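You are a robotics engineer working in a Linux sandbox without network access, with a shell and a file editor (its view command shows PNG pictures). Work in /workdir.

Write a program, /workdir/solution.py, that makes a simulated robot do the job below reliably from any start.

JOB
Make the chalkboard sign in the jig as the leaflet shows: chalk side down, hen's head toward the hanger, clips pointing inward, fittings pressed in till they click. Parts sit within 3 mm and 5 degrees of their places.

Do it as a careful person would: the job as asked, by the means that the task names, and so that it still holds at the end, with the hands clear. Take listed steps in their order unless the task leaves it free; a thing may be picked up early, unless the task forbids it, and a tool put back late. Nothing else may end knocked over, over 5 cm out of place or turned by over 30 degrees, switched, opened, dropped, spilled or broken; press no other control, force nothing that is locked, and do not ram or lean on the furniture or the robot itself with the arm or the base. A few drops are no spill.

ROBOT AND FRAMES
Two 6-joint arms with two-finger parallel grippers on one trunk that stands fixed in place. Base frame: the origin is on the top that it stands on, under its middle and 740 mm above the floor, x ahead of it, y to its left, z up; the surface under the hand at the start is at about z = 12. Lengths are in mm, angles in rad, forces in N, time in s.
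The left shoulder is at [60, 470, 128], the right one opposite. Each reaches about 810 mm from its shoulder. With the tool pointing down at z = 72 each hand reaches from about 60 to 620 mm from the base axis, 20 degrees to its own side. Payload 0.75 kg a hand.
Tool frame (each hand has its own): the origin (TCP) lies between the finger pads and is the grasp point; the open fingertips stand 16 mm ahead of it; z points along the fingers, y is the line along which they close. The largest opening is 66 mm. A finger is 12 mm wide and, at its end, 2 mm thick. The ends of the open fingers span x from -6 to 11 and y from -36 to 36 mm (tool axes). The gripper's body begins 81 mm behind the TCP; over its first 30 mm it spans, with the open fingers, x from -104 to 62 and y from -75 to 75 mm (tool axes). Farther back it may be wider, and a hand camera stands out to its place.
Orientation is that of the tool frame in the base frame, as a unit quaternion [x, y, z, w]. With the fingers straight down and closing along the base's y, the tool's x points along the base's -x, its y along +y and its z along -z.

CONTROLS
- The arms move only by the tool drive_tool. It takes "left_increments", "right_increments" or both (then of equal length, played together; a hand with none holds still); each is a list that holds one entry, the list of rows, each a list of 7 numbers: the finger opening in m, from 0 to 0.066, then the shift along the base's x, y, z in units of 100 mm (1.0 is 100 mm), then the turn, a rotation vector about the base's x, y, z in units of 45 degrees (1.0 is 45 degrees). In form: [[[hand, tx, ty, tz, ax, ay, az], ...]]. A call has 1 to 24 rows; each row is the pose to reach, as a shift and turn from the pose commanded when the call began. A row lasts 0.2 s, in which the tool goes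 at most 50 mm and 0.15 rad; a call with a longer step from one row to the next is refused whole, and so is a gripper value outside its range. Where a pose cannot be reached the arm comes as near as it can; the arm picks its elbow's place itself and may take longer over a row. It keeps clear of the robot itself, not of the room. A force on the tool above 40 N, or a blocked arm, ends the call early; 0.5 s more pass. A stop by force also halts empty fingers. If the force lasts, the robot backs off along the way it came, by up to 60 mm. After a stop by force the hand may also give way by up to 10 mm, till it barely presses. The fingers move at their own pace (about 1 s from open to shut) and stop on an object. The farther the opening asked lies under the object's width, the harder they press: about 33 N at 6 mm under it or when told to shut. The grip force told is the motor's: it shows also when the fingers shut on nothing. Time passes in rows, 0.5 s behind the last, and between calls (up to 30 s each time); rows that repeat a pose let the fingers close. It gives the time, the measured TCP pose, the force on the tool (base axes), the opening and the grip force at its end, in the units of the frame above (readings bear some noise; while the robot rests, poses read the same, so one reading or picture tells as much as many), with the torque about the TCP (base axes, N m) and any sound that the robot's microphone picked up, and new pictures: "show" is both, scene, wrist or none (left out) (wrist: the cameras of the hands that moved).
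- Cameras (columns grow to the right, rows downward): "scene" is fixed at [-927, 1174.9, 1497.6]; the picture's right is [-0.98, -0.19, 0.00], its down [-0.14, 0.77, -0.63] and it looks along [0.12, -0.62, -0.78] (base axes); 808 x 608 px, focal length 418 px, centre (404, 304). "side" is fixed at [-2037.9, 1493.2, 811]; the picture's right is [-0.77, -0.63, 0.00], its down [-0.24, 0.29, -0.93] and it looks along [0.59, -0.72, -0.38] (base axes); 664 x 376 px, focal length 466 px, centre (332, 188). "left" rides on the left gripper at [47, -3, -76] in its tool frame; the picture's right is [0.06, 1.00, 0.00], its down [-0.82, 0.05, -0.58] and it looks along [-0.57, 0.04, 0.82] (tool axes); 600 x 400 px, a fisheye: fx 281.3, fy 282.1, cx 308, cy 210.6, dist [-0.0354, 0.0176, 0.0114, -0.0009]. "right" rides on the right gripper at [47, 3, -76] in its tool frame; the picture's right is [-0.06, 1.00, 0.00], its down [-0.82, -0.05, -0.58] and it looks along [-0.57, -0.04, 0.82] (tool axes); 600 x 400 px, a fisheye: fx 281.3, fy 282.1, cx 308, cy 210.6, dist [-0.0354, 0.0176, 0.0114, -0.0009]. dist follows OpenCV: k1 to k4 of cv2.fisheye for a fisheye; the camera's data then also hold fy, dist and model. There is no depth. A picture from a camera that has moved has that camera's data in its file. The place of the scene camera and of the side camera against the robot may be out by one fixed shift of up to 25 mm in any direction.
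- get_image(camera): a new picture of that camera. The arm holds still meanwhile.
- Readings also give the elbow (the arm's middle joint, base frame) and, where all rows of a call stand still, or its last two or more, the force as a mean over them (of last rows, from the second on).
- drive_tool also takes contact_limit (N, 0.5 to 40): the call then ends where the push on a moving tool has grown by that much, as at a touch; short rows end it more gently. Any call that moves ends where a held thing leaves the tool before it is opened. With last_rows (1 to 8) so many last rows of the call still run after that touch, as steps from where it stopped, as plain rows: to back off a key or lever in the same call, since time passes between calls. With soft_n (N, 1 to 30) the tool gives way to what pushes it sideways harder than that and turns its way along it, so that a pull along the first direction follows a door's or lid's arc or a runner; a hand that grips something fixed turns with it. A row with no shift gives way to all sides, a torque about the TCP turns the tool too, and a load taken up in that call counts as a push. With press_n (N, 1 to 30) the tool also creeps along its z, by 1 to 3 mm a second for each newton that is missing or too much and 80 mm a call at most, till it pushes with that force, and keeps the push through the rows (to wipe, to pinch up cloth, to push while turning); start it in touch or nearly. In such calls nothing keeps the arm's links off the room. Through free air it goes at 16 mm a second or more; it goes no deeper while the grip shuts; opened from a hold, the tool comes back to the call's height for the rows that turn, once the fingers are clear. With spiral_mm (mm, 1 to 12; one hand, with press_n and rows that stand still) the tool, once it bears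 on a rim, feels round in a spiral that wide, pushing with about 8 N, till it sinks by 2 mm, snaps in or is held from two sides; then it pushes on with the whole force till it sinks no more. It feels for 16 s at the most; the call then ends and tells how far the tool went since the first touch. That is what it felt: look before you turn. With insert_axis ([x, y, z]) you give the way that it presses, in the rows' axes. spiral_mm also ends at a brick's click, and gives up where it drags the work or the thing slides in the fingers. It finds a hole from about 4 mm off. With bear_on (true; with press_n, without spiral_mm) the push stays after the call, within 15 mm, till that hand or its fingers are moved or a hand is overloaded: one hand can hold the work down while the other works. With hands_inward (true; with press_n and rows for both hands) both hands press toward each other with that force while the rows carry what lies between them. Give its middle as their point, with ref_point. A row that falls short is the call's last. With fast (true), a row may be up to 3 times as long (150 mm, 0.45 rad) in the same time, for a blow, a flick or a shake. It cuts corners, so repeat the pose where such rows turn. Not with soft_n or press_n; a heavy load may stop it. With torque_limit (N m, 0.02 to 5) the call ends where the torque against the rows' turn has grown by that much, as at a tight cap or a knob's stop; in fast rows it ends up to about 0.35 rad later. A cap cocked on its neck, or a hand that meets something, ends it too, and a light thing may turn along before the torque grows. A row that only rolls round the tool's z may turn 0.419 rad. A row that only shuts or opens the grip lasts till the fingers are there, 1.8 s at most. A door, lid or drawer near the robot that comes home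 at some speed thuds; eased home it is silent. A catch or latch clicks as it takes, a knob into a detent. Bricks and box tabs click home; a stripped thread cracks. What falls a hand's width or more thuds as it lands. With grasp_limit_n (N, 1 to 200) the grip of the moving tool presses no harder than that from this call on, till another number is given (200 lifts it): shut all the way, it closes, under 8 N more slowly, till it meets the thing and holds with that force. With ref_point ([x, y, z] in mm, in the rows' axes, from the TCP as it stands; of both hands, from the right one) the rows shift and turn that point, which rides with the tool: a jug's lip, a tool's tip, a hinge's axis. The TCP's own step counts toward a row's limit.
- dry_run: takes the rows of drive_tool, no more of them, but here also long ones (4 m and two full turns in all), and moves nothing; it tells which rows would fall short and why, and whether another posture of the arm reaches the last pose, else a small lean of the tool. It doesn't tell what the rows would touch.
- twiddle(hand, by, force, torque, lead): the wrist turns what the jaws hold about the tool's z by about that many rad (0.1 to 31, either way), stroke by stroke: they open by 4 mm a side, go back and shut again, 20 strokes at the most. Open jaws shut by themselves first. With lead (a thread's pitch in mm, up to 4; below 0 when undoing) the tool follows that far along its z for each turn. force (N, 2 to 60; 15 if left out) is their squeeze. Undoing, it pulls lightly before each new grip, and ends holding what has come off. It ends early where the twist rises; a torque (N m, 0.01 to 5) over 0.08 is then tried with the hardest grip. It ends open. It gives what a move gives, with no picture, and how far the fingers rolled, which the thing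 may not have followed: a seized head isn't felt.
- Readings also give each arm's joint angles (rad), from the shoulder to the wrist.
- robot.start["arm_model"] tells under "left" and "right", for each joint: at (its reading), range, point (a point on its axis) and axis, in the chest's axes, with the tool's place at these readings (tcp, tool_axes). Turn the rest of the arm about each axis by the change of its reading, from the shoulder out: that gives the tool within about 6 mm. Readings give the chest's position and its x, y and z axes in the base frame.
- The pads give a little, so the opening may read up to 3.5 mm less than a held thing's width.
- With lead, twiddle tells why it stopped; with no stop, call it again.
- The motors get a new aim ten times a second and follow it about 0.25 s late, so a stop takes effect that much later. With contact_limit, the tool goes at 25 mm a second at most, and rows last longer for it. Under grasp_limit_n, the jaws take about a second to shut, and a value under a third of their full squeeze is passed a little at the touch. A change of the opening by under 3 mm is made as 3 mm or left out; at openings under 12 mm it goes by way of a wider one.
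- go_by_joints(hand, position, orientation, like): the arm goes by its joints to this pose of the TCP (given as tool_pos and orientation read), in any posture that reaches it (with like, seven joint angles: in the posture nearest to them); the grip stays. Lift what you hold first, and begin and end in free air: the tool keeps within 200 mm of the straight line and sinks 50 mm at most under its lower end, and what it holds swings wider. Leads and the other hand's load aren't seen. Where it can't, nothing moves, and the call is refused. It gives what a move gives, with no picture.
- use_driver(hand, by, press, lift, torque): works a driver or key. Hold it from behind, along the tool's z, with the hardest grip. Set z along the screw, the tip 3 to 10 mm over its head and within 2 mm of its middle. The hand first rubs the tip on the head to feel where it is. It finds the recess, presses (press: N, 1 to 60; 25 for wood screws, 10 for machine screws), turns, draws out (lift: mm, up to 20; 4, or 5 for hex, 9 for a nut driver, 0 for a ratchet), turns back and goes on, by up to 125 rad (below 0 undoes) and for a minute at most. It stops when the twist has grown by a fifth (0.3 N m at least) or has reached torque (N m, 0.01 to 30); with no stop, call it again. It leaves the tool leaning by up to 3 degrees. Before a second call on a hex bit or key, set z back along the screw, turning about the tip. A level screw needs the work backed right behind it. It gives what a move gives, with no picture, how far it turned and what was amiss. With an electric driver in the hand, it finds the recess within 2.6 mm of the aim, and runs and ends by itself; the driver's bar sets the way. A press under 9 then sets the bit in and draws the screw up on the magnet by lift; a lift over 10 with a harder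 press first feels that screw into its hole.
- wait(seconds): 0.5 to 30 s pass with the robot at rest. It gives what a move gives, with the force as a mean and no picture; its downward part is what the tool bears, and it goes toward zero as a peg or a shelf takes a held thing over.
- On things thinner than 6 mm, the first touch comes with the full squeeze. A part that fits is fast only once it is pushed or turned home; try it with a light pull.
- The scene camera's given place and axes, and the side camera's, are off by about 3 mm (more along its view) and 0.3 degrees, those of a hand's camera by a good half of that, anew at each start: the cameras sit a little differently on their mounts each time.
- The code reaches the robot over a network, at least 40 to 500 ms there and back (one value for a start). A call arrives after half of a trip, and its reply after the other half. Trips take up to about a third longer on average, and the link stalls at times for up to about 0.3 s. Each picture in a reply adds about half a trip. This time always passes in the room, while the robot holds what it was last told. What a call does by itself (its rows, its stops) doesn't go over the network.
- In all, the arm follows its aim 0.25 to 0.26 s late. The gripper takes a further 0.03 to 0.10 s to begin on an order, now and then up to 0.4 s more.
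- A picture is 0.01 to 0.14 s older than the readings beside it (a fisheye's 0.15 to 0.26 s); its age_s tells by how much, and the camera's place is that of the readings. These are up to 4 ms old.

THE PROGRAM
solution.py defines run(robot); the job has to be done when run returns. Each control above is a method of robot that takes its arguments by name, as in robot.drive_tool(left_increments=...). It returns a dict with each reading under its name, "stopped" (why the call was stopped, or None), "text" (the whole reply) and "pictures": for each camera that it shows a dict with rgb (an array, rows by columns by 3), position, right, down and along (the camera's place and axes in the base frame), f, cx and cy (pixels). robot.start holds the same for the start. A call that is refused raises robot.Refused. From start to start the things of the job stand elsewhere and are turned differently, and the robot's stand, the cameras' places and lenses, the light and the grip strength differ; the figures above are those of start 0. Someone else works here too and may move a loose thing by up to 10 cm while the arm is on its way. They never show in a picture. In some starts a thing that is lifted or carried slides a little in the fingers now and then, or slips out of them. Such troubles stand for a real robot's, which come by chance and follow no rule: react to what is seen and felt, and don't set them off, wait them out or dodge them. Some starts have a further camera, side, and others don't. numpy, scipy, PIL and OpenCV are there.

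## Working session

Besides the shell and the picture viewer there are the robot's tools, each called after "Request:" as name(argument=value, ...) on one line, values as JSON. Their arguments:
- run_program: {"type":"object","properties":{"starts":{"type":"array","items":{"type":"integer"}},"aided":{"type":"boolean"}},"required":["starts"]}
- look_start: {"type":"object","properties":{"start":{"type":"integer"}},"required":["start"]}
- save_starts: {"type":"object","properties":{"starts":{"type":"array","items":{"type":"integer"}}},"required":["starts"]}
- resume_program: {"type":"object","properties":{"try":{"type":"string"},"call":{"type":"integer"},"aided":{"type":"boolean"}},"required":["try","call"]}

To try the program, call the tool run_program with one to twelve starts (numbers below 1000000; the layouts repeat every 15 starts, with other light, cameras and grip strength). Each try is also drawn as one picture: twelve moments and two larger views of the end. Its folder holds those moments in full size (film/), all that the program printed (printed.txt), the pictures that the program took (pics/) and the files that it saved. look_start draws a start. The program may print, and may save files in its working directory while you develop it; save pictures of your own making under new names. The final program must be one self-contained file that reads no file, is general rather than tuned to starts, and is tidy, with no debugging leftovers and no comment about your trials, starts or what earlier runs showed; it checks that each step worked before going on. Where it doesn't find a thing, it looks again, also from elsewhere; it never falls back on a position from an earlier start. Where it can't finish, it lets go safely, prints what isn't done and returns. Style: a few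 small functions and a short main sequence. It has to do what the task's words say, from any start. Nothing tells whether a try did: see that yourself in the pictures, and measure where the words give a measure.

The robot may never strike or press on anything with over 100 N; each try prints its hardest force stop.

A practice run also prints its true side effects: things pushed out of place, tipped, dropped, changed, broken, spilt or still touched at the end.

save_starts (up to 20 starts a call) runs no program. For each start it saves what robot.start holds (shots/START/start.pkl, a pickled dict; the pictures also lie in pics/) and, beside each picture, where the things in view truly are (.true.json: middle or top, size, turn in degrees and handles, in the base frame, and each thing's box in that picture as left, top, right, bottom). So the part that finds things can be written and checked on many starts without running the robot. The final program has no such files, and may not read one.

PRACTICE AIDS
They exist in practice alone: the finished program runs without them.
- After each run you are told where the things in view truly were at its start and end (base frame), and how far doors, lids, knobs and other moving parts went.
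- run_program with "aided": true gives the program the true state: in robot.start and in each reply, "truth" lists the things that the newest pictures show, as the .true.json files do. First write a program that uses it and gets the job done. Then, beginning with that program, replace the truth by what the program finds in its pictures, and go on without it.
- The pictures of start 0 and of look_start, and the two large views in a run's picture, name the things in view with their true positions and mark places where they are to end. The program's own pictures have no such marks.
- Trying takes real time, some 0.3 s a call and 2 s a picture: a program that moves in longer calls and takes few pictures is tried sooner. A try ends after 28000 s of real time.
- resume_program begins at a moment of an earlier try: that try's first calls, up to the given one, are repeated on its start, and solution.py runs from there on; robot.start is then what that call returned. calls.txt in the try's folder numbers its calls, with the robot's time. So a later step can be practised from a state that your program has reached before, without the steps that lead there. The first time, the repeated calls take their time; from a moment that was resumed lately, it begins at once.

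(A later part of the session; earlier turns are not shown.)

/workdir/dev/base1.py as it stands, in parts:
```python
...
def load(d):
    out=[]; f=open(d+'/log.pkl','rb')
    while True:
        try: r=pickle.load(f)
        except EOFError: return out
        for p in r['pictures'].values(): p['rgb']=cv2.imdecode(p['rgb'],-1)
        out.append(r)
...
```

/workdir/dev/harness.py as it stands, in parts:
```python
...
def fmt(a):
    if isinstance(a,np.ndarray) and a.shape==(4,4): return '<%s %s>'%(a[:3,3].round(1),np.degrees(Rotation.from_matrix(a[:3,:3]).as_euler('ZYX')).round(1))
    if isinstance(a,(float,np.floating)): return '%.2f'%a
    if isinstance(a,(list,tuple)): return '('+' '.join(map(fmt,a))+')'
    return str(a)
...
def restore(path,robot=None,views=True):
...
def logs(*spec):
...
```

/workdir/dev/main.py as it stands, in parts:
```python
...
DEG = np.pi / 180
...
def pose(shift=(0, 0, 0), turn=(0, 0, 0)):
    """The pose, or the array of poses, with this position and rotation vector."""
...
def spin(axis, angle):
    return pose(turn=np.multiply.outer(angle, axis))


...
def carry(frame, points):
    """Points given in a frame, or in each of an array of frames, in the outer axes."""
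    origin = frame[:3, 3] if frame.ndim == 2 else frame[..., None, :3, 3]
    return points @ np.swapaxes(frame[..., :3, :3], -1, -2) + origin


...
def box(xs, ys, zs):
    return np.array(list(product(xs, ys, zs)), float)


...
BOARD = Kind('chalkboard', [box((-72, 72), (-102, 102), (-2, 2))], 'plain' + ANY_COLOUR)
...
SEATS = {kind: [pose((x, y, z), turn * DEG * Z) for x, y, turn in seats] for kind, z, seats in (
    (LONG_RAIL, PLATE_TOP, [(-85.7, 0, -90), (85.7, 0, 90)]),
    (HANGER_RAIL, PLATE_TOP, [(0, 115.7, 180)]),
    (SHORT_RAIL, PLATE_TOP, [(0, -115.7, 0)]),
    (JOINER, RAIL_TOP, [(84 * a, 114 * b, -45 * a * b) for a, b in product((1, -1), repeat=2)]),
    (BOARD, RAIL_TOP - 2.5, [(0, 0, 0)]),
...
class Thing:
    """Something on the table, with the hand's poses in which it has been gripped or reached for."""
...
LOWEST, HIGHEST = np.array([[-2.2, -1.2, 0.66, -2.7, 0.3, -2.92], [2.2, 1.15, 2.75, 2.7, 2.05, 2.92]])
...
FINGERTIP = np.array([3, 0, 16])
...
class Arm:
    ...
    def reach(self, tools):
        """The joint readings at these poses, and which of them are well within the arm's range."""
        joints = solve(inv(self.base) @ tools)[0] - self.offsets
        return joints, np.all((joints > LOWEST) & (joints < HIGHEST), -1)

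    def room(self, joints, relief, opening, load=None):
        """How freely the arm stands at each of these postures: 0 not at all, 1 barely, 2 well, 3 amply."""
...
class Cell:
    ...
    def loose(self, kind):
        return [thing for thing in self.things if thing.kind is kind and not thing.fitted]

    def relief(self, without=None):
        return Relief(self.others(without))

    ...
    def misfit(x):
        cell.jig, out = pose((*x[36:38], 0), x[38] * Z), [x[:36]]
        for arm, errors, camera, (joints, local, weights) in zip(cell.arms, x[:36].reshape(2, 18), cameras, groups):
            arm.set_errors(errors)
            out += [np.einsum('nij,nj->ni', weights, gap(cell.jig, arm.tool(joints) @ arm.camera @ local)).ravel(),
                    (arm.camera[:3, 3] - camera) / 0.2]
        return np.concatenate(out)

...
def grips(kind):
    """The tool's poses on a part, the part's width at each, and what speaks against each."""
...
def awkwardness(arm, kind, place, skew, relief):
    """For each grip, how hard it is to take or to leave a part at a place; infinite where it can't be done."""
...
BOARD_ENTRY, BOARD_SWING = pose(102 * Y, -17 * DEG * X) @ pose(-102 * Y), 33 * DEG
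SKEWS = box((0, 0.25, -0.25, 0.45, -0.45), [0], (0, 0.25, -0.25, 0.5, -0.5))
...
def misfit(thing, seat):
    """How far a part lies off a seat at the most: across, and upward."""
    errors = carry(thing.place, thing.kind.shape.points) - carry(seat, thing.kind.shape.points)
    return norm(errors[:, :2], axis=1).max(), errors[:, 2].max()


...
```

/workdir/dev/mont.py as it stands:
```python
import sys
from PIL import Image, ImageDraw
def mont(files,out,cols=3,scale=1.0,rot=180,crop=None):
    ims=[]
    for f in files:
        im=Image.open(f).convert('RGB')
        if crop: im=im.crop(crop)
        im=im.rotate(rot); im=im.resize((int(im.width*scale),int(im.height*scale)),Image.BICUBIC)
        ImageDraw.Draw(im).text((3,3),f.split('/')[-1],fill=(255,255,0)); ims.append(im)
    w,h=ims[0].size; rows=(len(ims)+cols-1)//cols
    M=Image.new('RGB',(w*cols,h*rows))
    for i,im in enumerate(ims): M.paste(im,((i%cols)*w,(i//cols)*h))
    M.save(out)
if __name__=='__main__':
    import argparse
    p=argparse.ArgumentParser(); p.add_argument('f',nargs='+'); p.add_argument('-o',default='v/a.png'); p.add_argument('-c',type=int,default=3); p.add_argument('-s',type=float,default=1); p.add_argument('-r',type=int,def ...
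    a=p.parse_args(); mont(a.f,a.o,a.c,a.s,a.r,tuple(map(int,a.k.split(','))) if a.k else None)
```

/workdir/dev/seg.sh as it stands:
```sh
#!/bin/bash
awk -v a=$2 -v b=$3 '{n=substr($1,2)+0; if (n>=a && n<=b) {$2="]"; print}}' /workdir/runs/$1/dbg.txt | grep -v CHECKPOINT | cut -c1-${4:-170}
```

```bash
cd /workdir && cat > dev/presses.py <<'EOF'
import sys,re,glob
for d in sorted(glob.glob('/workdir/runs/'+sys.argv[1])):
    out=''
    for l in open(d+'/dbg.txt'):
        m=re.match(r'\[(\d+) [^\]]*\] (.*)',l)
        if not m: continue
        n,t=m.groups(); w=t.split()
        vs=[[float(x) for x in v.split()] for v in re.findall(r'[\[(]([-\d. e]+)[\])]',t)] if w[0] in('fed','press') else None
        if w[0]=='plan':
            v=t[5:t.index(' lean')].split(); head='%s %s%.0f %s'%(v[0][:4],'LR'[int(v[-3])],float(v[-2]),re.search(r'lean \(\S+ (\d+|nan)',t).group(1))
        elif w[0]=='fed' and (w[1]=='True' or w[1]!='False' and float(w[1])<1.8): out+='\n%s %s@%s: z%.1f F%.0f'%(d[-2:],head,n,vs[-2][2],vs[-1][2])
        elif w[0]=='press': out+=' | %.1f F%.0f'%(vs[0][2],vs[1][2])
        elif w[0]=='NOTE' and 'snap' in t: out+=' *'
    print(out,end='')
EOF
python3 dev/presses.py '03[12]*' | grep '|' | grep -v join; python3 dev/presses.py '032*' | grep '|' | grep join; rm -f v/a.png; python3 dev/mont.py runs/032_start24/dbg/{0482,0505}_hold.png runs/032_start24/dbg/{0520,0522}_examine.png -c 2 -s 1 -r 0
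```

```text
17 clip R16 40@471: z3.0 F4 | 1.6 F12 * | 0.3 F22
17 clip L14 40@518: z3.9 F4 | -1.1 F12 * | -2.2 F24
17 clip R16 45@573: z4.0 F3 | 0.3 F12 * | -1.0 F17
17 clip L16 35@601: z4.0 F5 | -2.0 F11 * | -3.1 F18
17 hang L54 45@699: z4.2 F4 | 1.6 F13 * | 0.5 F22
18 clip R16 45@425: z3.9 F4 | -1.2 F12 * | -2.1 F19
18 clip L16 45@473: z4.0 F4 | 0.5 F8 * | -0.6 F22
18 clip L16 40@531: z4.1 F4 | 0.8 F14 * | -0.5 F22
18 clip R16 40@583: z3.0 F3 | 1.6 F13 * | -0.1 F22
18 hang R54 35@617: z5.2 F4 | 0.5 F12 * | -0.5 F17
19 clip R16 45@499: z4.1 F3 | 0.1 F12 * | -1.1 F22
19 clip L16 45@547: z4.6 F4 | 0.5 F12 * | -0.3 F21
19 clip L16 40@599: z2.1 F3 | 0.3 F11 * | -0.7 F17
19 clip R16 40@660: z3.8 F4 * | -2.1 F11
19 hang L54 10@685: z4.3 F3 | 0.4 F15 * | -0.5 F25
21 clip L16 40@624: z3.5 F4 | 0.0 F5 * | -1.0 F19
21 clip R16 45@672: z1.9 F3 | -0.3 F11 * | -1.6 F22
21 clip L16 40@716: z3.6 F3 | 0.5 F14 * | -0.4 F20
23 clip R16 45@577: z4.7 F3 | -0.5 F12 * | -1.5 F21
23 clip L16 45@623: z4.7 F4 | -0.9 F10 * | -1.8 F12
23 clip L16 40@679: z3.9 F4 | -1.8 F14 * | -2.6 F26
23 clip L16 40@705: z4.4 F4 | -0.1 F12 * | -1.3 F16
23 hang L54 5@753: z3.9 F4 | 0.2 F15 | -0.1 F28 | -0.1 F37 | 0.3 F3 | 1.0 F14 * | -0.2 F24
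24 clip L14 40@487: z4.9 F6 | 4.9 F18 | 4.9 F27
24 clip L14 40@499: z5.1 F5 | 5.1 F16 | 5.1 F24
24 clip L14 40@510: z5.0 F6 | -2.1 F7 | -2.3 F21 | -2.4 F31 | -2.0 F1
24 clip L16 50@580: z4.4 F4 | 2.0 F12 * | 1.2 F22
24 clip R16 40@624: z4.2 F4 | -0.2 F12 * | -1.1 F20 *
25 clip R16 45@702: z3.0 F4 | -0.9 F10 * | -2.3 F19
25 clip L16 45@752: z4.2 F4 * | 1.5 F11
25 clip R16 40@799: z2.6 F3 | -1.9 F10 * | -2.9 F20
25 clip L16 35@850: z4.0 F4 | 1.4 F13 * | 0.6 F19
25 hang L54 45@910: z4.3 F4 | 2.1 F13 * | 1.2 F21
20 join L38 0@279: z3.5 F4 | -0.5 F15 * | -1.2 F25
20 join L38 50@322: z4.0 F4 | 0.4 F9 | 0.2 F17 * | -0.9 F17
20 join R38 5@361: z4.4 F4 | 0.4 F14 * | -0.3 F24
20 join R13 5@385: z1.8 F3 | -0.1 F13 * | -1.1 F21
21 join L38 45@286: z6.9 F10 | 4.2 F18 * | 1.7 F24
21 join L38 5@314: z4.5 F3 | 0.0 F13 * | -1.2 F20
21 join R13 25@462: z4.4 F4 | -0.3 F12 * | -1.5 F24
21 join R13 25@486: z2.5 F4 | -0.3 F10 * | -1.5 F25
22 join R38 45@328: z1.3 F3 | 0.8 F10 * | -0.6 F15
22 join R38 0@366: z3.3 F4 | 0.1 F13 * | -1.2 F24
22 join L38 45@414: z4.5 F6 | 3.5 F16 * | 0.9 F21
22 join L38 40@489: z3.6 F3 | -0.2 F13 * | -1.5 F24
23 join R38 30@252: z2.7 F4 | -0.1 F13 * | -1.1 F23
23 join L13 30@289: z3.7 F5 | -0.0 F9 | -0.5 F21 * | -1.3 F23
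23 join L38 0@321: z3.9 F4 | 0.5 F16 * | -0.9 F23
23 join R13 25@355: z4.5 F4 | -0.4 F10 * | -1.8 F22
24 join R38 0@273: z3.3 F3 | 0.3 F15 * | -0.9 F19
24 join R38 0@308: z4.7 F3 | 1.9 F14 * | -0.2 F18
24 join R13 30@336: z3.4 F3 | 0.2 F10 * | -0.3 F21
24 join L38 0@383: z4.8 F7 | 4.3 F15 * | 1.2 F22
25 join R13 5@263: z3.0 F5 | 0.8 F14 * | -0.6 F20
25 join R38 15@297: z4.6 F4 | 0.7 F11 * | -0.5 F18
25 join R13 30@324: z3.3 F3 | 1.4 F12 | 1.1 F24 | 0.9 F32 | 1.6 F0 | 0.9 F14 * | -0.1 F23
25 join L38 0@422: z4.5 F5 * | 2.9 F18
```

View /workdir/v/a.png

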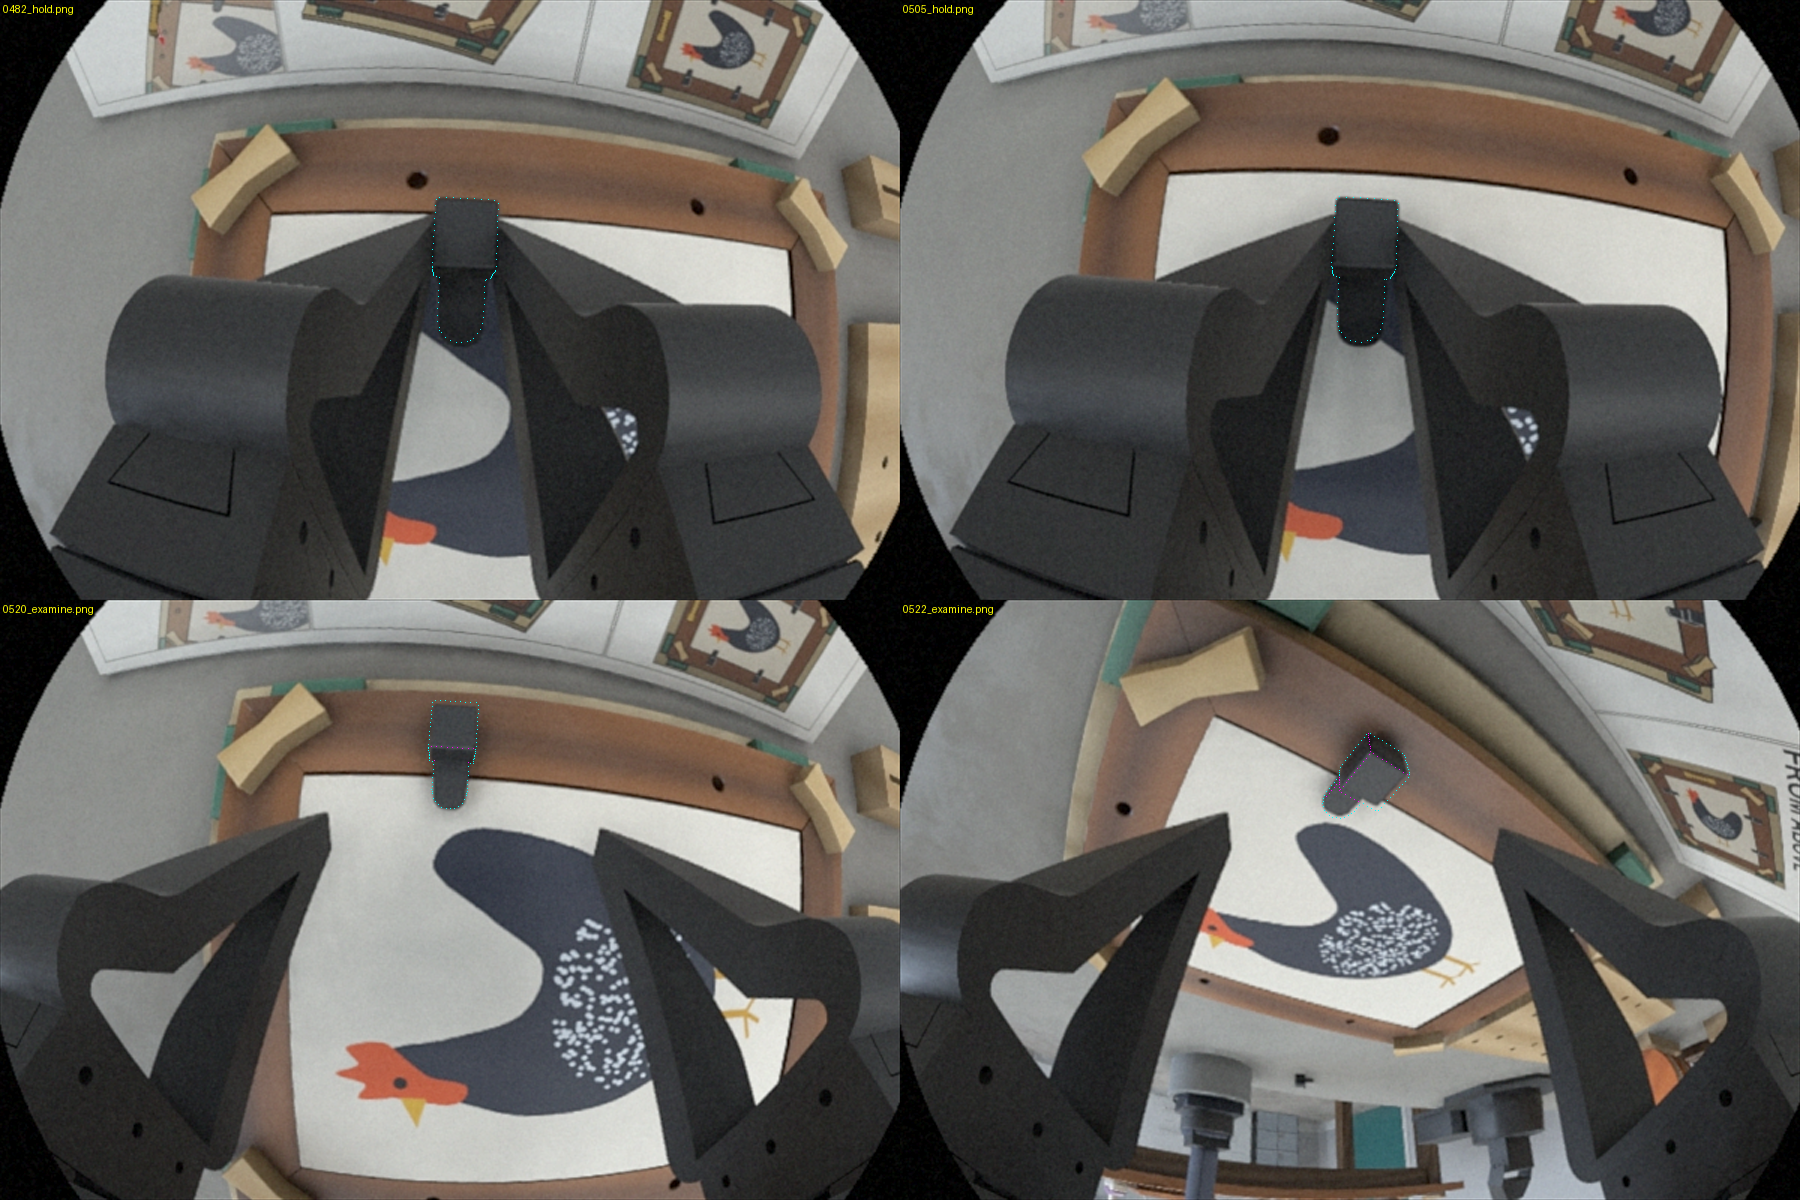

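```bash
cd /workdir && cat > dev/t35.py <<'EOF'
from harness import *
for d,n in (('032_start20',395),('032_start21',507),('032_start23',374)):
    f=min(glob.glob(f'runs/{d}/n*.pkl'),key=lambda f:abs(int(f.split('/n')[-1][:-4])-n)); cell,_=restore(f)
    b=cell.loose(BOARD)[0]; arm=cell.arms[1]; rel=cell.relief(b); tools,w,c=grips(BOARD); seat=cell.jig@SEATS[BOARD][0]
    print(d,fmt(cell.jig),fmt(b.place))
    place=arm.source if arm.load else b.place
    seat=min([seat,seat@spin(Z,np.pi)],key=lambda s:misfit(Thing(BOARD,place),s))
    e=seat@BOARD_ENTRY; sw=e@pose(-82*Y,-BOARD_SWING*X)@pose(82*Y)
    A=[awkwardness(arm,BOARD,p,SKEWS[0],rel) for p in (place,e,sw)]
    for i in np.flatnonzero(np.isfinite(A[0]+A[1])):
        if abs(tools[i][0,3]+3*tools[i][0,0])>35: continue
        j=[arm.reach(p@tools[i])[0] for p in (place,e,sw)]
        print(tools[i][:2,3].round(),'tilt %3.0f'%np.degrees(np.arcsin(tools[i][0,2])),'side %d'%round(tools[i][2,1]),np.array([a[i] for a in A]),j[1],j[2][1:],arm.room(j[2][None],rel,13))
EOF
python3 dev/t35.py; python3 - <<'EOF'
import pickle
s=pickle.load(open('/workdir/shots/0/start.pkl','rb'))
print([(j['at'],j['range']) for j in s['arm_model']['right']['joints']] if 'joints' in s['arm_model']['right'] else s['arm_model']['right'])
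EOF
grep -h "out of reach" runs/032*/dbg.txt | cut -c1-260
```

```text
032_start20 <[347.1  30.1   0. ] [-0.  0.  0.]> <[ 471.8 -284.2   78.2] [-8.9 89.6 -8.8]>
[-16. -99.] tilt  20 side 1 [0.6 0.1 inf] [ 0.84  0.28  2.29  2.67  0.74 -1.36] [0.16 2.02 0.33 0.18 0.87] [3]
[-21. -97.] tilt  20 side -1 [0.5 0.1 inf] [0.86 0.28 2.3  2.69 0.74 1.76] [ 0.16  2.03  0.28  0.17 -2.22] [3]
[ -1. -97.] tilt  20 side -1 [0.5 0.1 inf] [0.81 0.31 2.25 2.62 0.73 1.81] [ 0.19  1.98  0.41  0.19 -2.37] [3]
[  25. -102.] tilt  50 side 1 [0.  0.7 inf] [ 1.05  0.37  2.22 -2.61  0.85 -2.03] [ 0.28  2.03 -1.73  0.52  3.01] [3]
[ 19. -97.] tilt  20 side -1 [0.5 0.1 inf] [0.76 0.34 2.19 2.54 0.72 1.86] [ 0.22  1.93  0.49  0.22 -2.48] [3]
032_start21 <[354.9 125.7   0. ] [-0.6  0.   0. ]> <[ 476.1 -189.8   76.8] [115.4  89.9 116.6]>
[ -15. -101.] tilt  40 side 1 [0.  0.6 0. ] [ 1.2   0.5   1.94 -2.61  0.69 -2.05] [ 0.45  1.67 -1.26  0.48  2.56] [3]
[   5. -101.] tilt  40 side 1 [0.  0.6 0. ] [ 1.15  0.51  1.91 -2.67  0.66 -2.02] [ 0.47  1.63 -1.23  0.45  2.51] [3]
[  25. -102.] tilt  50 side 1 [0.  0.7 0. ] [ 1.18  0.57  1.82 -2.39  0.75 -2.24] [ 0.54  1.59 -1.45  0.61  2.72] [3]
[ 19. -97.] tilt  20 side -1 [0.1 0.1 0. ] [0.95 0.52 1.86 2.67 0.55 1.86] [ 0.47  1.53  0.02  0.35 -1.94] [3]
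032_start23 <[301.  183.9   0. ] [0.5 0.  0. ]> <[ 428.1 -130.4   77.4] [22.7 89.6 22.1]>
[ -15. -101.] tilt  40 side 1 [0.  0.5 0. ] [ 1.35  0.57  1.79 -2.38  0.7  -2.34] [ 0.56  1.48 -1.16  0.63  2.4 ] [3]
[   5. -101.] tilt  40 side 1 [0.  0.5 0. ] [ 1.3   0.59  1.77 -2.43  0.67 -2.32] [ 0.57  1.46 -1.15  0.6   2.36] [3]
[  25. -102.] tilt  50 side 1 [0.  0.7 0. ] [ 1.33  0.65  1.67 -2.19  0.79 -2.51] [ 0.64  1.4  -1.33  0.75  2.52] [3]
[  25. -101.] tilt  40 side 1 [0.  0.1 0. ] [ 1.26  0.6   1.74 -2.48  0.64 -2.29] [ 0.59  1.43 -1.12  0.58  2.3 ] [3]
[ 20. -97.] tilt  40 side -1 [0.  0.7 0. ] [ 1.27  0.61  1.73 -2.46  0.64  0.84] [ 0.6   1.43 -1.13  0.58 -0.82] [3]
{'at': [1.08472, 0.49882, 0.0, 0.82257, 0.00105, 1.83713, 1.08106], 'range': [[-3.05433, 3.05433], [-1.81514, 1.22173], [0.0, 0.0], [0.03491, 3.10669], [-3.05433, 3.05433], [-1.8326, 2.19911], [-3.05433, 3.05433]], 'point': [[60.0, -470.0, -48.0], [60.0, -470.0, 0.0], [60.0, -470.0, 0.0], [151.5, -296.9, 235.0], [242.0, -125.5, 284.3], [287.3, -39.8, 309.0], [286.4, -41.3, 204.3]], 'axis': [[0.0, 0.0, 1.0], [-0.8842, 0.4672, 0.0], [0.0, 0.0, 0.0], [-0.8842, 0.4672, 0.0], [0.4527, 0.8569, 0.2467], [-0.8843, 0.4669, 0.0011], [-0.0089, -0.0146, -0.9999]], 'slides': [False, False, False, False, False, False, False], 'tcp': [285.6, -42.7, 109.3], 'tool_axes': [[-1.0, -0.0032, 0.0081], [-0.0033, 0.9999, -0.0145], [-0.0081, -0.0146, -0.9999]]}
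[419 1503s/183] NOTE right hand out of reach, approached as far as the arm can: row 3 (row 3: joint 6 at its end (1 is at the shoulder); short by 12.0 mm and 0.017 rad)
[536 1615s/192] NOTE right hand out of reach, approached as far as the arm can: row 8 (row 8: joint 6 at its end (1 is at the shoulder); short by 7.0 mm and 0.07 rad)
[538 1619s/192] NOTE right hand out of reach, approached as far as the arm can: row 2 (row 2: joint 6 at its end (1 is at the shoulder); short by 6.0 mm and 0.0 rad)
```

```bash
cd /workdir && cat > dev/t36.py <<'EOF'
from harness import *
import re
for d in sorted(glob.glob('runs/03[12]_*')):
    m=[int(l.split()[0][1:]) for l in open(d+'/dbg.txt') if 'board in' in l]
    if not m: continue
    L=logs((d[5:],m[0]+5)); print(d,[l.split('] ')[1].strip() for l in open(d+'/dbg.txt') if 'misfit' in l and int(l.split()[0][1:])>m[0]][0])
    for r in L[-7:]:
        if 'right_joint angles' in r and r['n']>=m[0] and r['n']!=m[0]+1: print('  ',r['n'],np.delete(r['right_joint angles'],2),len(r['call'][1].get('right_increments',[[]])[0]),r['right_contact_force'],[l for l in r['text'].split('\n') if 'heard' in l])
EOF
python3 dev/t36.py
```

```text
runs/031_start17 misfit 0.83 -0.26
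   418 [ 0.89  0.29  2.31  2.69  0.82 -1.48] 5 [-4.6, -10.7, 5.4] []
   420 [ 0.98  0.22  2.11  1.46  0.1  -0.36] 11 [-3.0, -6.5, 2.4] []
   421 [ 0.95  0.18  2.16  1.61  0.12 -0.55] 10 [4.2, 7.8, -4.0] []
   422 [0.95 0.09 2.13 0.69 0.18 0.39] 5 [0.5, 2.5, -5.0] []
   423 [-0.13 -0.29  1.78  0.01  1.67 -0.14] 20 [1.0, 0.3, -3.8] []
runs/031_start18 misfit 1.82 -0.65
   375 [0.88 0.3  2.31 2.71 0.81 1.66] 5 [-4.0, -8.3, 3.7] []
   377 [0.98 0.23 2.11 1.46 0.07 2.81] 10 [-3.4, -5.2, 3.5] []
   378 [0.95 0.18 2.15 1.37 0.09 2.86] 10 [4.0, 7.5, -3.0] []
   379 [0.95 0.16 2.15 1.21 0.1  3.03] 5 [-0.1, 4.3, -2.7] []
   380 [0.91 0.22 1.71 0.54 0.81 2.68] 13 [-6.0, -6.6, -1.4] []
runs/031_start19 misfit 1.38 -0.17
   446 [ 0.83  0.29  2.28  2.73  0.78 -1.4 ] 5 [-4.9, -8.5, 4.1] []
   448 [ 0.93  0.22  2.08  1.21  0.09 -0.  ] 10 [-3.5, -6.1, 2.4] []
   449 [ 0.9   0.18  2.13  1.3   0.1  -0.13] 10 [5.2, 7.0, -2.7] []
   450 [0.9  0.1  2.08 0.64 0.19 0.53] 5 [-0.3, 2.7, -5.2] []
   451 [0.81 0.28 1.63 0.61 0.83 1.07] 8 [-7.9, -6.2, -1.6] []
runs/032_start21 misfit 14.62 3.75
   522 [0.94 0.53 1.85 2.67 0.56 1.86] 5 [-8.4, -16.9, 6.0] []
   525 [0.93 0.46 1.97 2.65 0.59 1.85] 6 [6.3, 9.0, -6.6] []
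   526 [0.36 0.05 1.81 1.1  1.22 0.86] 24 [1.2, 1.6, -5.4] []
   527 [-0.1  -0.29  1.78  0.01  1.65 -0.07] 16 [2.1, 0.3, -5.0] []
runs/032_start23 misfit 13.58 7.69
   387 [ 1.26  0.61  1.73 -2.49  0.65 -2.28] 5 [-2.0, -11.0, 4.0] []
   390 [ 1.28  0.55  1.85 -2.5   0.7  -2.24] 6 [3.1, 10.3, -6.2] []
   391 [ 0.84  0.12  1.72 -1.35  0.93 -1.92] 24 [3.0, 3.5, -3.1] []
   392 [ 0.2  -0.16  1.76 -0.48  1.46 -0.67] 24 [0.9, -0.4, -4.2] []
runs/032_start24 misfit 1.39 0.53
   415 [ 1.08  0.4   2.2  -2.71  0.88 -2.12] 5 [-2.4, -4.8, 4.0] []
   417 [ 1.13  0.38  2.05 -2.11  0.55 -3.06] 11 [-2.8, -4.1, 1.8] []
   418 [ 1.11  0.35  2.12 -2.18  0.55 -3.  ] 10 [3.1, 8.1, -6.1] []
   419 [ 1.11  0.3   2.11 -2.14  0.53 -3.05] 5 [-0.3, 1.5, -4.8] []
   420 [ 0.64  0.08  1.96 -1.28  0.99 -1.95] 24 [1.9, 1.4, -4.0] []
runs/032_start25 misfit 1.60 -0.20
   534 [0.74 0.36 2.17 2.25 0.82 2.07] 5 [-6.9, -11.3, 5.4] []
   536 [0.84 0.28 2.   1.2  0.35 3.06] 9 [-0.9, -1.8, -3.8] []
   537 [0.8  0.23 2.05 1.24 0.37 3.  ] 10 [5.5, 6.7, -4.9] []
   538 [0.8  0.2  2.04 1.18 0.39 3.06] 5 [0.7, 1.5, -5.4] []
   539 [0.84 0.31 1.61 0.56 0.83 2.7 ] 12 [-5.8, -5.7, -0.5] []
```

```bash
cd /workdir && cat > dev/t35.py <<'EOF'
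from harness import *
M.LOWEST[3]=-2.85; M.HIGHEST[3]=2.85
for d,n in (('032_start20',395),('032_start21',507),('032_start23',374),('031_start18',360)):
    f=min(glob.glob(f'runs/{d}/n*.pkl'),key=lambda f:abs(int(f.split('/n')[-1][:-4])-n)); cell,_=restore(f)
    b=[t for t in cell.things if t.kind is BOARD][0]; arm=cell.arms[1]; rel=cell.relief(b); tools,w,c=grips(BOARD); seat=cell.jig@SEATS[BOARD][0]
    print(d,fmt(cell.jig),fmt(b.place))
    place=arm.source if arm.load else b.place
    seat=min([seat,seat@spin(Z,np.pi)],key=lambda s:misfit(Thing(BOARD,place),s))
    e=seat@BOARD_ENTRY
    A=[awkwardness(arm,BOARD,p,SKEWS[0],rel) for p in (place,e)]
    for i in np.flatnonzero(np.isfinite(A[0]+A[1])):
        T=e@tools[i]; j0=arm.reach(T)[0]
        tip = min(carry(T, FINGERTIP + box([0], (-20, 20), [0])), key=lambda point: point[2])
        end = carry(seat, np.array([carry(inv(seat), tip)[0], -92, 7]))
        turns=box((-33,-28,-23),(-12,0,12),range(-24,25,8))*DEG
        ends=pose(end,turns@seat[:3,:3].T)@pose(-tip)@T
        j,g=arm.reach(ends); g&=arm.room(j,rel,40)>0
        cost=norm(j-j0,axis=1)+4*norm((turns+33*DEG*X)*(2,1,1),axis=1)+2*~g; k=cost.argmin()
        print(tools[i][0,3].round(),'tilt %3.0f'%np.degrees(np.arcsin(tools[i][0,2])),'side %2d'%round(tools[i][2,1]),'%.2f'%(A[0][i]+A[1][i]+c[i]),j0[3:],j[k][3:],turns[k]/DEG,g[k],cost[k].round(1))
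EOF
python3 dev/t35.py
```

```text
032_start20 <[347.1  30.1   0. ] [-0.  0.  0.]> <[ 471.8 -284.2   78.2] [-8.9 89.6 -8.8]>
-35.0 tilt  40 side  1 1.17 [-2.74  0.83 -1.91] [-2.41  0.31 -2.6 ] [-28.   0.   8.] True 1.8
-36.0 tilt  20 side  1 0.67 [ 2.75  0.75 -1.41] [ 2.56  0.33 -1.56] [-23. -12.   8.] True 2.2
-41.0 tilt  20 side -1 0.67 [2.78 0.75 1.71] [2.12 0.4  1.9 ] [-23. -12.  16.] True 2.8
-40.0 tilt  40 side -1 1.27 [-2.72  0.84  1.22] [-1.81  0.43  0.04] [-33.   0.   0.] False 3.6
-15.0 tilt  40 side  1 1.03 [-2.82  0.81 -1.88] [-2.12  0.4  -2.81] [-28.   0.   0.] True 1.9
-16.0 tilt  20 side  1 1.03 [ 2.67  0.74 -1.36] [ 2.42  0.34 -1.46] [-23. -12.   8.] True 2.2
-21.0 tilt  20 side -1 0.93 [2.69 0.74 1.76] [1.91 0.31 2.34] [-23.   0.   8.] True 2.6
-1.0 tilt  20 side -1 0.80 [2.62 0.73 1.81] [1.81 0.34 2.41] [-23.   0.   8.] True 2.6
25.0 tilt  50 side  1 1.33 [-2.61  0.85 -2.03] [-1.89  0.38 -2.89] [-23.  12.   0.] True 2.9
19.0 tilt  20 side -1 0.93 [2.54 0.72 1.86] [1.39 0.3  2.8 ] [-28.   0.   8.] True 2.5
032_start21 <[354.9 125.7   0. ] [-0.6  0.   0. ]> <[ 476.1 -189.8   76.8] [115.4  89.9 116.6]>
-35.0 tilt  40 side  1 1.27 [-2.55  0.72 -2.08] [-2.23  0.49 -2.87] [-28. -12.   8.] False 4.1
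-40.0 tilt  40 side -1 1.27 [-2.53  0.72  1.05] [-1.45  0.5  -0.32] [-33.   0.   0.] False 3.8
-15.0 tilt  40 side  1 1.13 [-2.61  0.69 -2.05] [-2.28  0.45 -2.85] [-28. -12.   8.] False 4.1
-16.0 tilt  20 side  1 1.03 [ 2.81  0.57 -1.4 ] [ 1.33  0.37 -0.22] [-23.   0.  16.] True 3.7
-21.0 tilt  20 side -1 0.53 [2.84 0.57 1.73] [1.36 0.36 2.9 ] [-23.   0.  16.] True 3.7
5.0 tilt  40 side  1 1.00 [-2.67  0.66 -2.02] [-2.33  0.42 -2.83] [-28. -12.   8.] False 4.1
-1.0 tilt  20 side -1 0.40 [2.75 0.56 1.79] [1.44 0.45 2.55] [-23. -12.  24.] True 3.9
25.0 tilt  50 side  1 1.33 [-2.39  0.75 -2.24] [-2.26  0.62 -2.87] [-28. -12.   8.] False 3.9
25.0 tilt  40 side  1 0.73 [-2.73  0.63 -1.99] [-2.38  0.38 -2.81] [-28. -12.   8.] False 4.1
19.0 tilt  20 side -1 0.53 [2.67 0.55 1.86] [1.38 0.48 2.6 ] [-23. -12.  24.] True 3.8
20.0 tilt  40 side -1 1.23 [-2.7   0.63  1.13] [-1.08  0.48 -0.54] [-28.  12.  -8.] True 3.6
032_start23 <[301.  183.9   0. ] [0.5 0.  0. ]> <[ 428.1 -130.4   77.4] [22.7 89.6 22.1]>
-35.0 tilt  40 side  1 1.17 [-2.33  0.73 -2.36] [-2.15  0.58 -2.96] [-23. -12.   8.] False 4.4
-35.0 tilt  30 side  1 0.67 [-2.68  0.6  -2.1 ] [-2.79  0.23 -2.48] [-23. -12.  16.] False 4.5
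-41.0 tilt  30 side -1 1.07 [-2.65  0.61  1.02] [-0.75  0.61 -0.89] [-33.  12.  -8.] True 3.7
-40.0 tilt  40 side -1 1.37 [-2.31  0.74  0.77] [-1.3   0.63 -0.55] [-33.   0.   0.] False 3.7
-15.0 tilt  40 side  1 1.03 [-2.38  0.7  -2.34] [-2.2   0.55 -2.94] [-23. -12.   8.] False 4.4
-15.0 tilt  30 side  1 0.53 [-2.75  0.58 -2.06] [-2.95  0.2  -2.35] [-23. -12.  16.] False 4.5
-21.0 tilt  30 side -1 0.93 [-2.72  0.58  1.06] [-1.02  0.43 -0.87] [-33.   0.   0.] True 2.6
5.0 tilt  40 side  1 0.90 [-2.43  0.67 -2.32] [-2.24  0.51 -2.93] [-23. -12.   8.] False 4.4
5.0 tilt  30 side  1 0.60 [-2.82  0.55 -2.02] [-3.14  0.18 -2.19] [-23. -12.  16.] False 4.5
-1.0 tilt  30 side -1 0.80 [-2.79  0.56  1.11] [-0.96  0.41 -0.95] [-33.   0.   0.] True 2.8
25.0 tilt  50 side  1 1.33 [-2.19  0.79 -2.51] [-2.03  0.67 -3.17] [-28. -12.   8.] False 3.9
25.0 tilt  40 side  1 0.63 [-2.48  0.64 -2.29] [-2.32  0.29 -3.01] [-28. -12.  16.] False 4.4
20.0 tilt  40 side -1 1.23 [-2.46  0.64  0.84] [-0.8   0.57 -1.  ] [-33.  12.   0.] True 3.3
031_start18 <[303.2  28.4   0. ] [-0.2  0.   0. ]> <[ 427.8 -286.2   77.1] [-28.   89.7 -27.1]>
-35.0 tilt  40 side  1 1.17 [-2.59  0.92 -2.05] [-2.22  0.41 -2.79] [-28.   0.   8.] True 1.9
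-40.0 tilt  40 side -1 1.27 [-2.57  0.92  1.09] [-1.73  0.55 -0.04] [-33.   0.   0.] False 3.5
-15.0 tilt  40 side  1 1.03 [-2.67  0.89 -2.02] [-2.31  0.38 -2.74] [-28.   0.   8.] True 1.9
-16.0 tilt  20 side  1 1.03 [ 2.83  0.79 -1.54] [ 2.7   0.36 -1.76] [-23. -12.   8.] True 2.2
5.0 tilt  40 side  1 0.90 [-2.75  0.87 -1.99] [-2.4   0.34 -2.69] [-28.   0.   8.] True 1.8
-1.0 tilt  20 side -1 0.80 [2.77 0.78 1.63] [2.03 0.32 2.17] [-23.   0.   8.] True 2.5
25.0 tilt  50 side  1 1.33 [-2.49  0.94 -2.14] [-2.33  0.37 -2.88] [-33.   0.  16.] True 2.1
25.0 tilt  40 side  1 0.63 [-2.82  0.84 -1.96] [-2.5   0.31 -2.63] [-28.   0.   8.] True 1.8
19.0 tilt  20 side -1 0.93 [2.69 0.77 1.68] [1.91 0.34 2.26] [-23.   0.   8.] True 2.6
20.0 tilt  40 side -1 1.23 [-2.8   0.85  1.17] [-1.47  0.43 -0.18] [-28.  12.  -8.] True 3.2
```

```bash
cd /workdir && rm -f v/a.png; ls runs/032_start21/dbg | grep png | awk '{n=substr($1,1,4)+0; if (n>322&&n<350 || n>510&&n<590) printf "%s ",$1}'; python3 dev/mont.py runs/032_start21/dbg/{0513,0515,0559,0561}_examine.png $(ls runs/032_start21/dbg/03[34]*hold.png | head -1)  $(ls runs/032_start25/dbg/05[89]*hold.png | head -1) -c 2 -s 0.9 -r 0; dev/seg.sh 032_start21 555 592; dev/seg.sh 032_start21 70 85; dev/seg.sh 032_start21 718 800
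```

```text
0323_examine.png 0325_examine.png 0329_take.png 0338_hold.png 0347_hold.png 0513_examine.png 0515_examine.png 0529_examine.png 0531_examine.png 0541_examine.png 0543_examine.png 0554_examine.png 0556_examine.png 0559_examine.png 0561_examine.png 0575_examine.png 0577_examine.png 0579_examine.png 0581_examine.png 0585_examine.png 0587_examine.png 0589_take.png [556 ] examine chalkboard <[353.8 125. 31.2] [-0.4 -0.1 -0. ]> 0.77 [-2.23 1.77 -2.34 1.48 -0.93 -0.67]
[556 ] misfit 1.63 -0.13
[561 ] examine clip <[745.1 343.4 10.2] [ 6.4 -36.8 -33.5]> 0.21 [ 10.51 14.28 5.6 -25.65 29.8 -22.06]
[573 ] spot clip [731.57 180.77 12.03] <[747.5 180.4 25.8] [ 32.8 -18.6 -64. ]> 0.29
[573 ] spot clip [702.32 253.68 17.88] <[687.2 265.6 23.1] [-169.7 13. -79.9]> 0.22
[573 ] spot clip [723.31 217.37 11.82] <[737.4 198.4 24.9] [-151.3 12. -105.1]> 0.25
[573 ] spot clip [749.39 494.65 7. ] <[755.2 506.2 11.1] [ 4.3 -33.1 20. ]> 0.24
[573 ] spot clip [704.65 187.65 16. ] <[723.3 188. 22.7] [128.2 -38.2 69.8]> 0.22
[577 ] examine clip <[754.8 177.8 27.1] [ 10.9 -79.3 172.2]> 0.00 [ 7.31 -2.54 1.36 -69.32 -67.25 -112.61]
[581 ] examine clip <[746.7 210.4 22.1] [-150. 18.9 98. ]> 0.00 [ 9.28 12.04 -2.76 133.08 72.61 42.15]
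[587 ] examine clip <[ 139.2 -318.5 7.1] [-19.7 90. 170.9]> 0.59 [ -0.11 -0.68 0.11 85.2 -16.11 1.76]
[587 ] misfit 447.86 -15.19
[587 ] plan clip 6.37 2.62 7 4 1 23 1.00 lean (10.00 10.00) [0. 0. 0.] <[152. 0. 7.] [90. 90. 0.]>
[589 ] take [-0.5 0.32 -0.06 0.02 -0.01 -0.13] 0.68
[590 ] settle 0 [-0.5 -0.84 -1.37 -0.14 0.36 -0.05] (-0.10 1.50 5.00)
[591 ] settle 1 [ 0.02 -0.65 -0.47 -0.33 0.24 0.2 ] (-1.50 -0.70 2.30)
[592 ] approach [-0.34 -0.82 0.55 -0.31 0.4 0.18] (0.10 1.30 4.00)
[75 ] calibrate 22 0.58 [354.9 125.7 -0.01] ([ 43.57 -0.75 -73.62] [ 46.95 0.83 -79.03]) [ 0.15 0.01 -0.25 -1. -0.89 0.54 -0.22 0.19 -0.2 -0.22 0.01 0.28 -1.28 1.02 0.35 
[75 ] large tray 1.31 0.80 [-0.33 -0.64 -0. ] <[ -40.1 -314.8 -0. ] [-0.1 -0. 0. ]>
[75 ] large stand 0.81 0.57 [16.18 1.29 -0.07] <[ 124.4 -315.2 -0. ] [-0. -0. -0.]>
[75 ] large rack 0.86 0.30 [ -0.34 -14.87 -0. ] <[ -61. -625.2 -0. ] [-0.3 0. -0. ]>
[75 ] large post 0.96 0.27 [ 0.12 -2.3 0.02] <[ 72. -679.3 0. ] [1.4 0. 0. ]>
[75 ] large leaflet 0.76 0.55 [ 2.09 -2.32 -0.02] <[155. 17.5 0. ] [ 2.9 0. -0. ]>
[75 ] large long rail 1.26 0.74 [-0.17 -4.72 -0.01] <[-138.7 360.2 -0. ] [-96.3 -0. -0. ]>
[75 ] large long rail 1.22 0.69 [ 1.74 2.13 -0. ] <[ 39.8 308.8 0. ] [-88.2 0. 0. ]>
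[75 ] large short rail 1.28 0.77 [-0.48 3.79 0.03] <[-50.4 305.6 -0. ] [-82.3 -0. 0. ]>
[75 ] large short rail 0.91 0.25 [ 0.41 -4.83 -0.01] <[229.8 371.8 -0. ] [-56.7 -0. -0. ]>
[75 ] spot joiner [ 418.93 -228.88 11.97] <[ 419.3 -228.2 7.5] [-135.3 0.7 1.7]> 0.77
[75 ] spot joiner [ 425.72 -140.02 12.62] <[ 427.9 -139.7 6.7] [ 3.1 -0.9 -0.5]> 0.77
[75 ] spot joiner [ 343.47 -335.79 10.25] <[ 345.9 -333.4 7.1] [-36.2 -0.4 57.3]> 0.67
[75 ] spot joiner [122.87 20.5 11.85] <[123.5 20. 8.4] [82.3 0.6 -0.1]> 0.73
[75 ] spot hanger [ 614.02 -179.93 13.22] <[ 608.8 -196.3 9.3] [-101.7 0.2 6.2]> 0.58
[75 ] spot clip [ 66.71 -188.18 8.49] <[ 58.4 -187.1 6.6] [ 133.7 86.5 -172.1]> 0.75
[75 ] spot clip [ 118.91 -217.65 8.35] <[ 121.3 -220.3 6.5] [110.8 88.7 -6.1]> 0.78
[75 ] spot clip [ 136.02 -317.18 9.29] <[ 139.3 -317.9 7. ] [-101.8 3.3 90.9]> 0.72
[75 ] spot clip [720.05 20.26 13.4 ] <[720. 40.5 25.5] [108.2 -3.4 -7.6]> 0.19
[75 ] spot clip [-36. 388. 15.] <[-15.4 407.3 5.9] [123.5 27.2 10.6]> 0.36
[75 ] spot clip [487.42 216.73 9.86] <[471.5 223.8 5.8] [ -4.6 -24. 8.5]> 0.34
[75 ] spot clip [700.71 -1.41 22.77] <[682.7 0.6 30.2] [-174.6 29.3 -25.8]> 0.25
[75 ] spot clip [716.5 345.54 11.32] <[734.6 329.1 4.6] [ -5.6 -68.5 8.2]> 0.47
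[75 ] spot clip [728.01 373.78 9.44] <[738.1 363.7 1.5] [ -6.8 -63.6 -18.8]> 0.31
[75 ] spot clip [ 503.46 -248.64 10.6 ] <[ 484.4 -237.2 10.4] [-0. -5.2 91.8]> 0.41
[83 ] hen 0 [nan nan nan]
[83 ] hen 19 [ 478.79 -131.78 104.95]
[718 ] NOTE heard: snap
[718 ] press 18 [ 0.17 0.99 -0.36 0.1 -0.01 -0.12] (2.80 -3.10 20.30) 14.70
[776 ] spot clip [ 538.53 -102.79 10.5 ] <[550.2 -99.7 5.7] [-23.5 87.3 177.8]> 0.61
[776 ] spot clip [717.91 9.13 13.1 ] <[703.6 26.4 4.3] [-91.2 -66.1 36.3]> 0.19
[776 ] spot clip [703.06 -21.25 18.16] <[684.8 1.6 16.7] [-151.6 -37.9 -16.7]> 0.26
```

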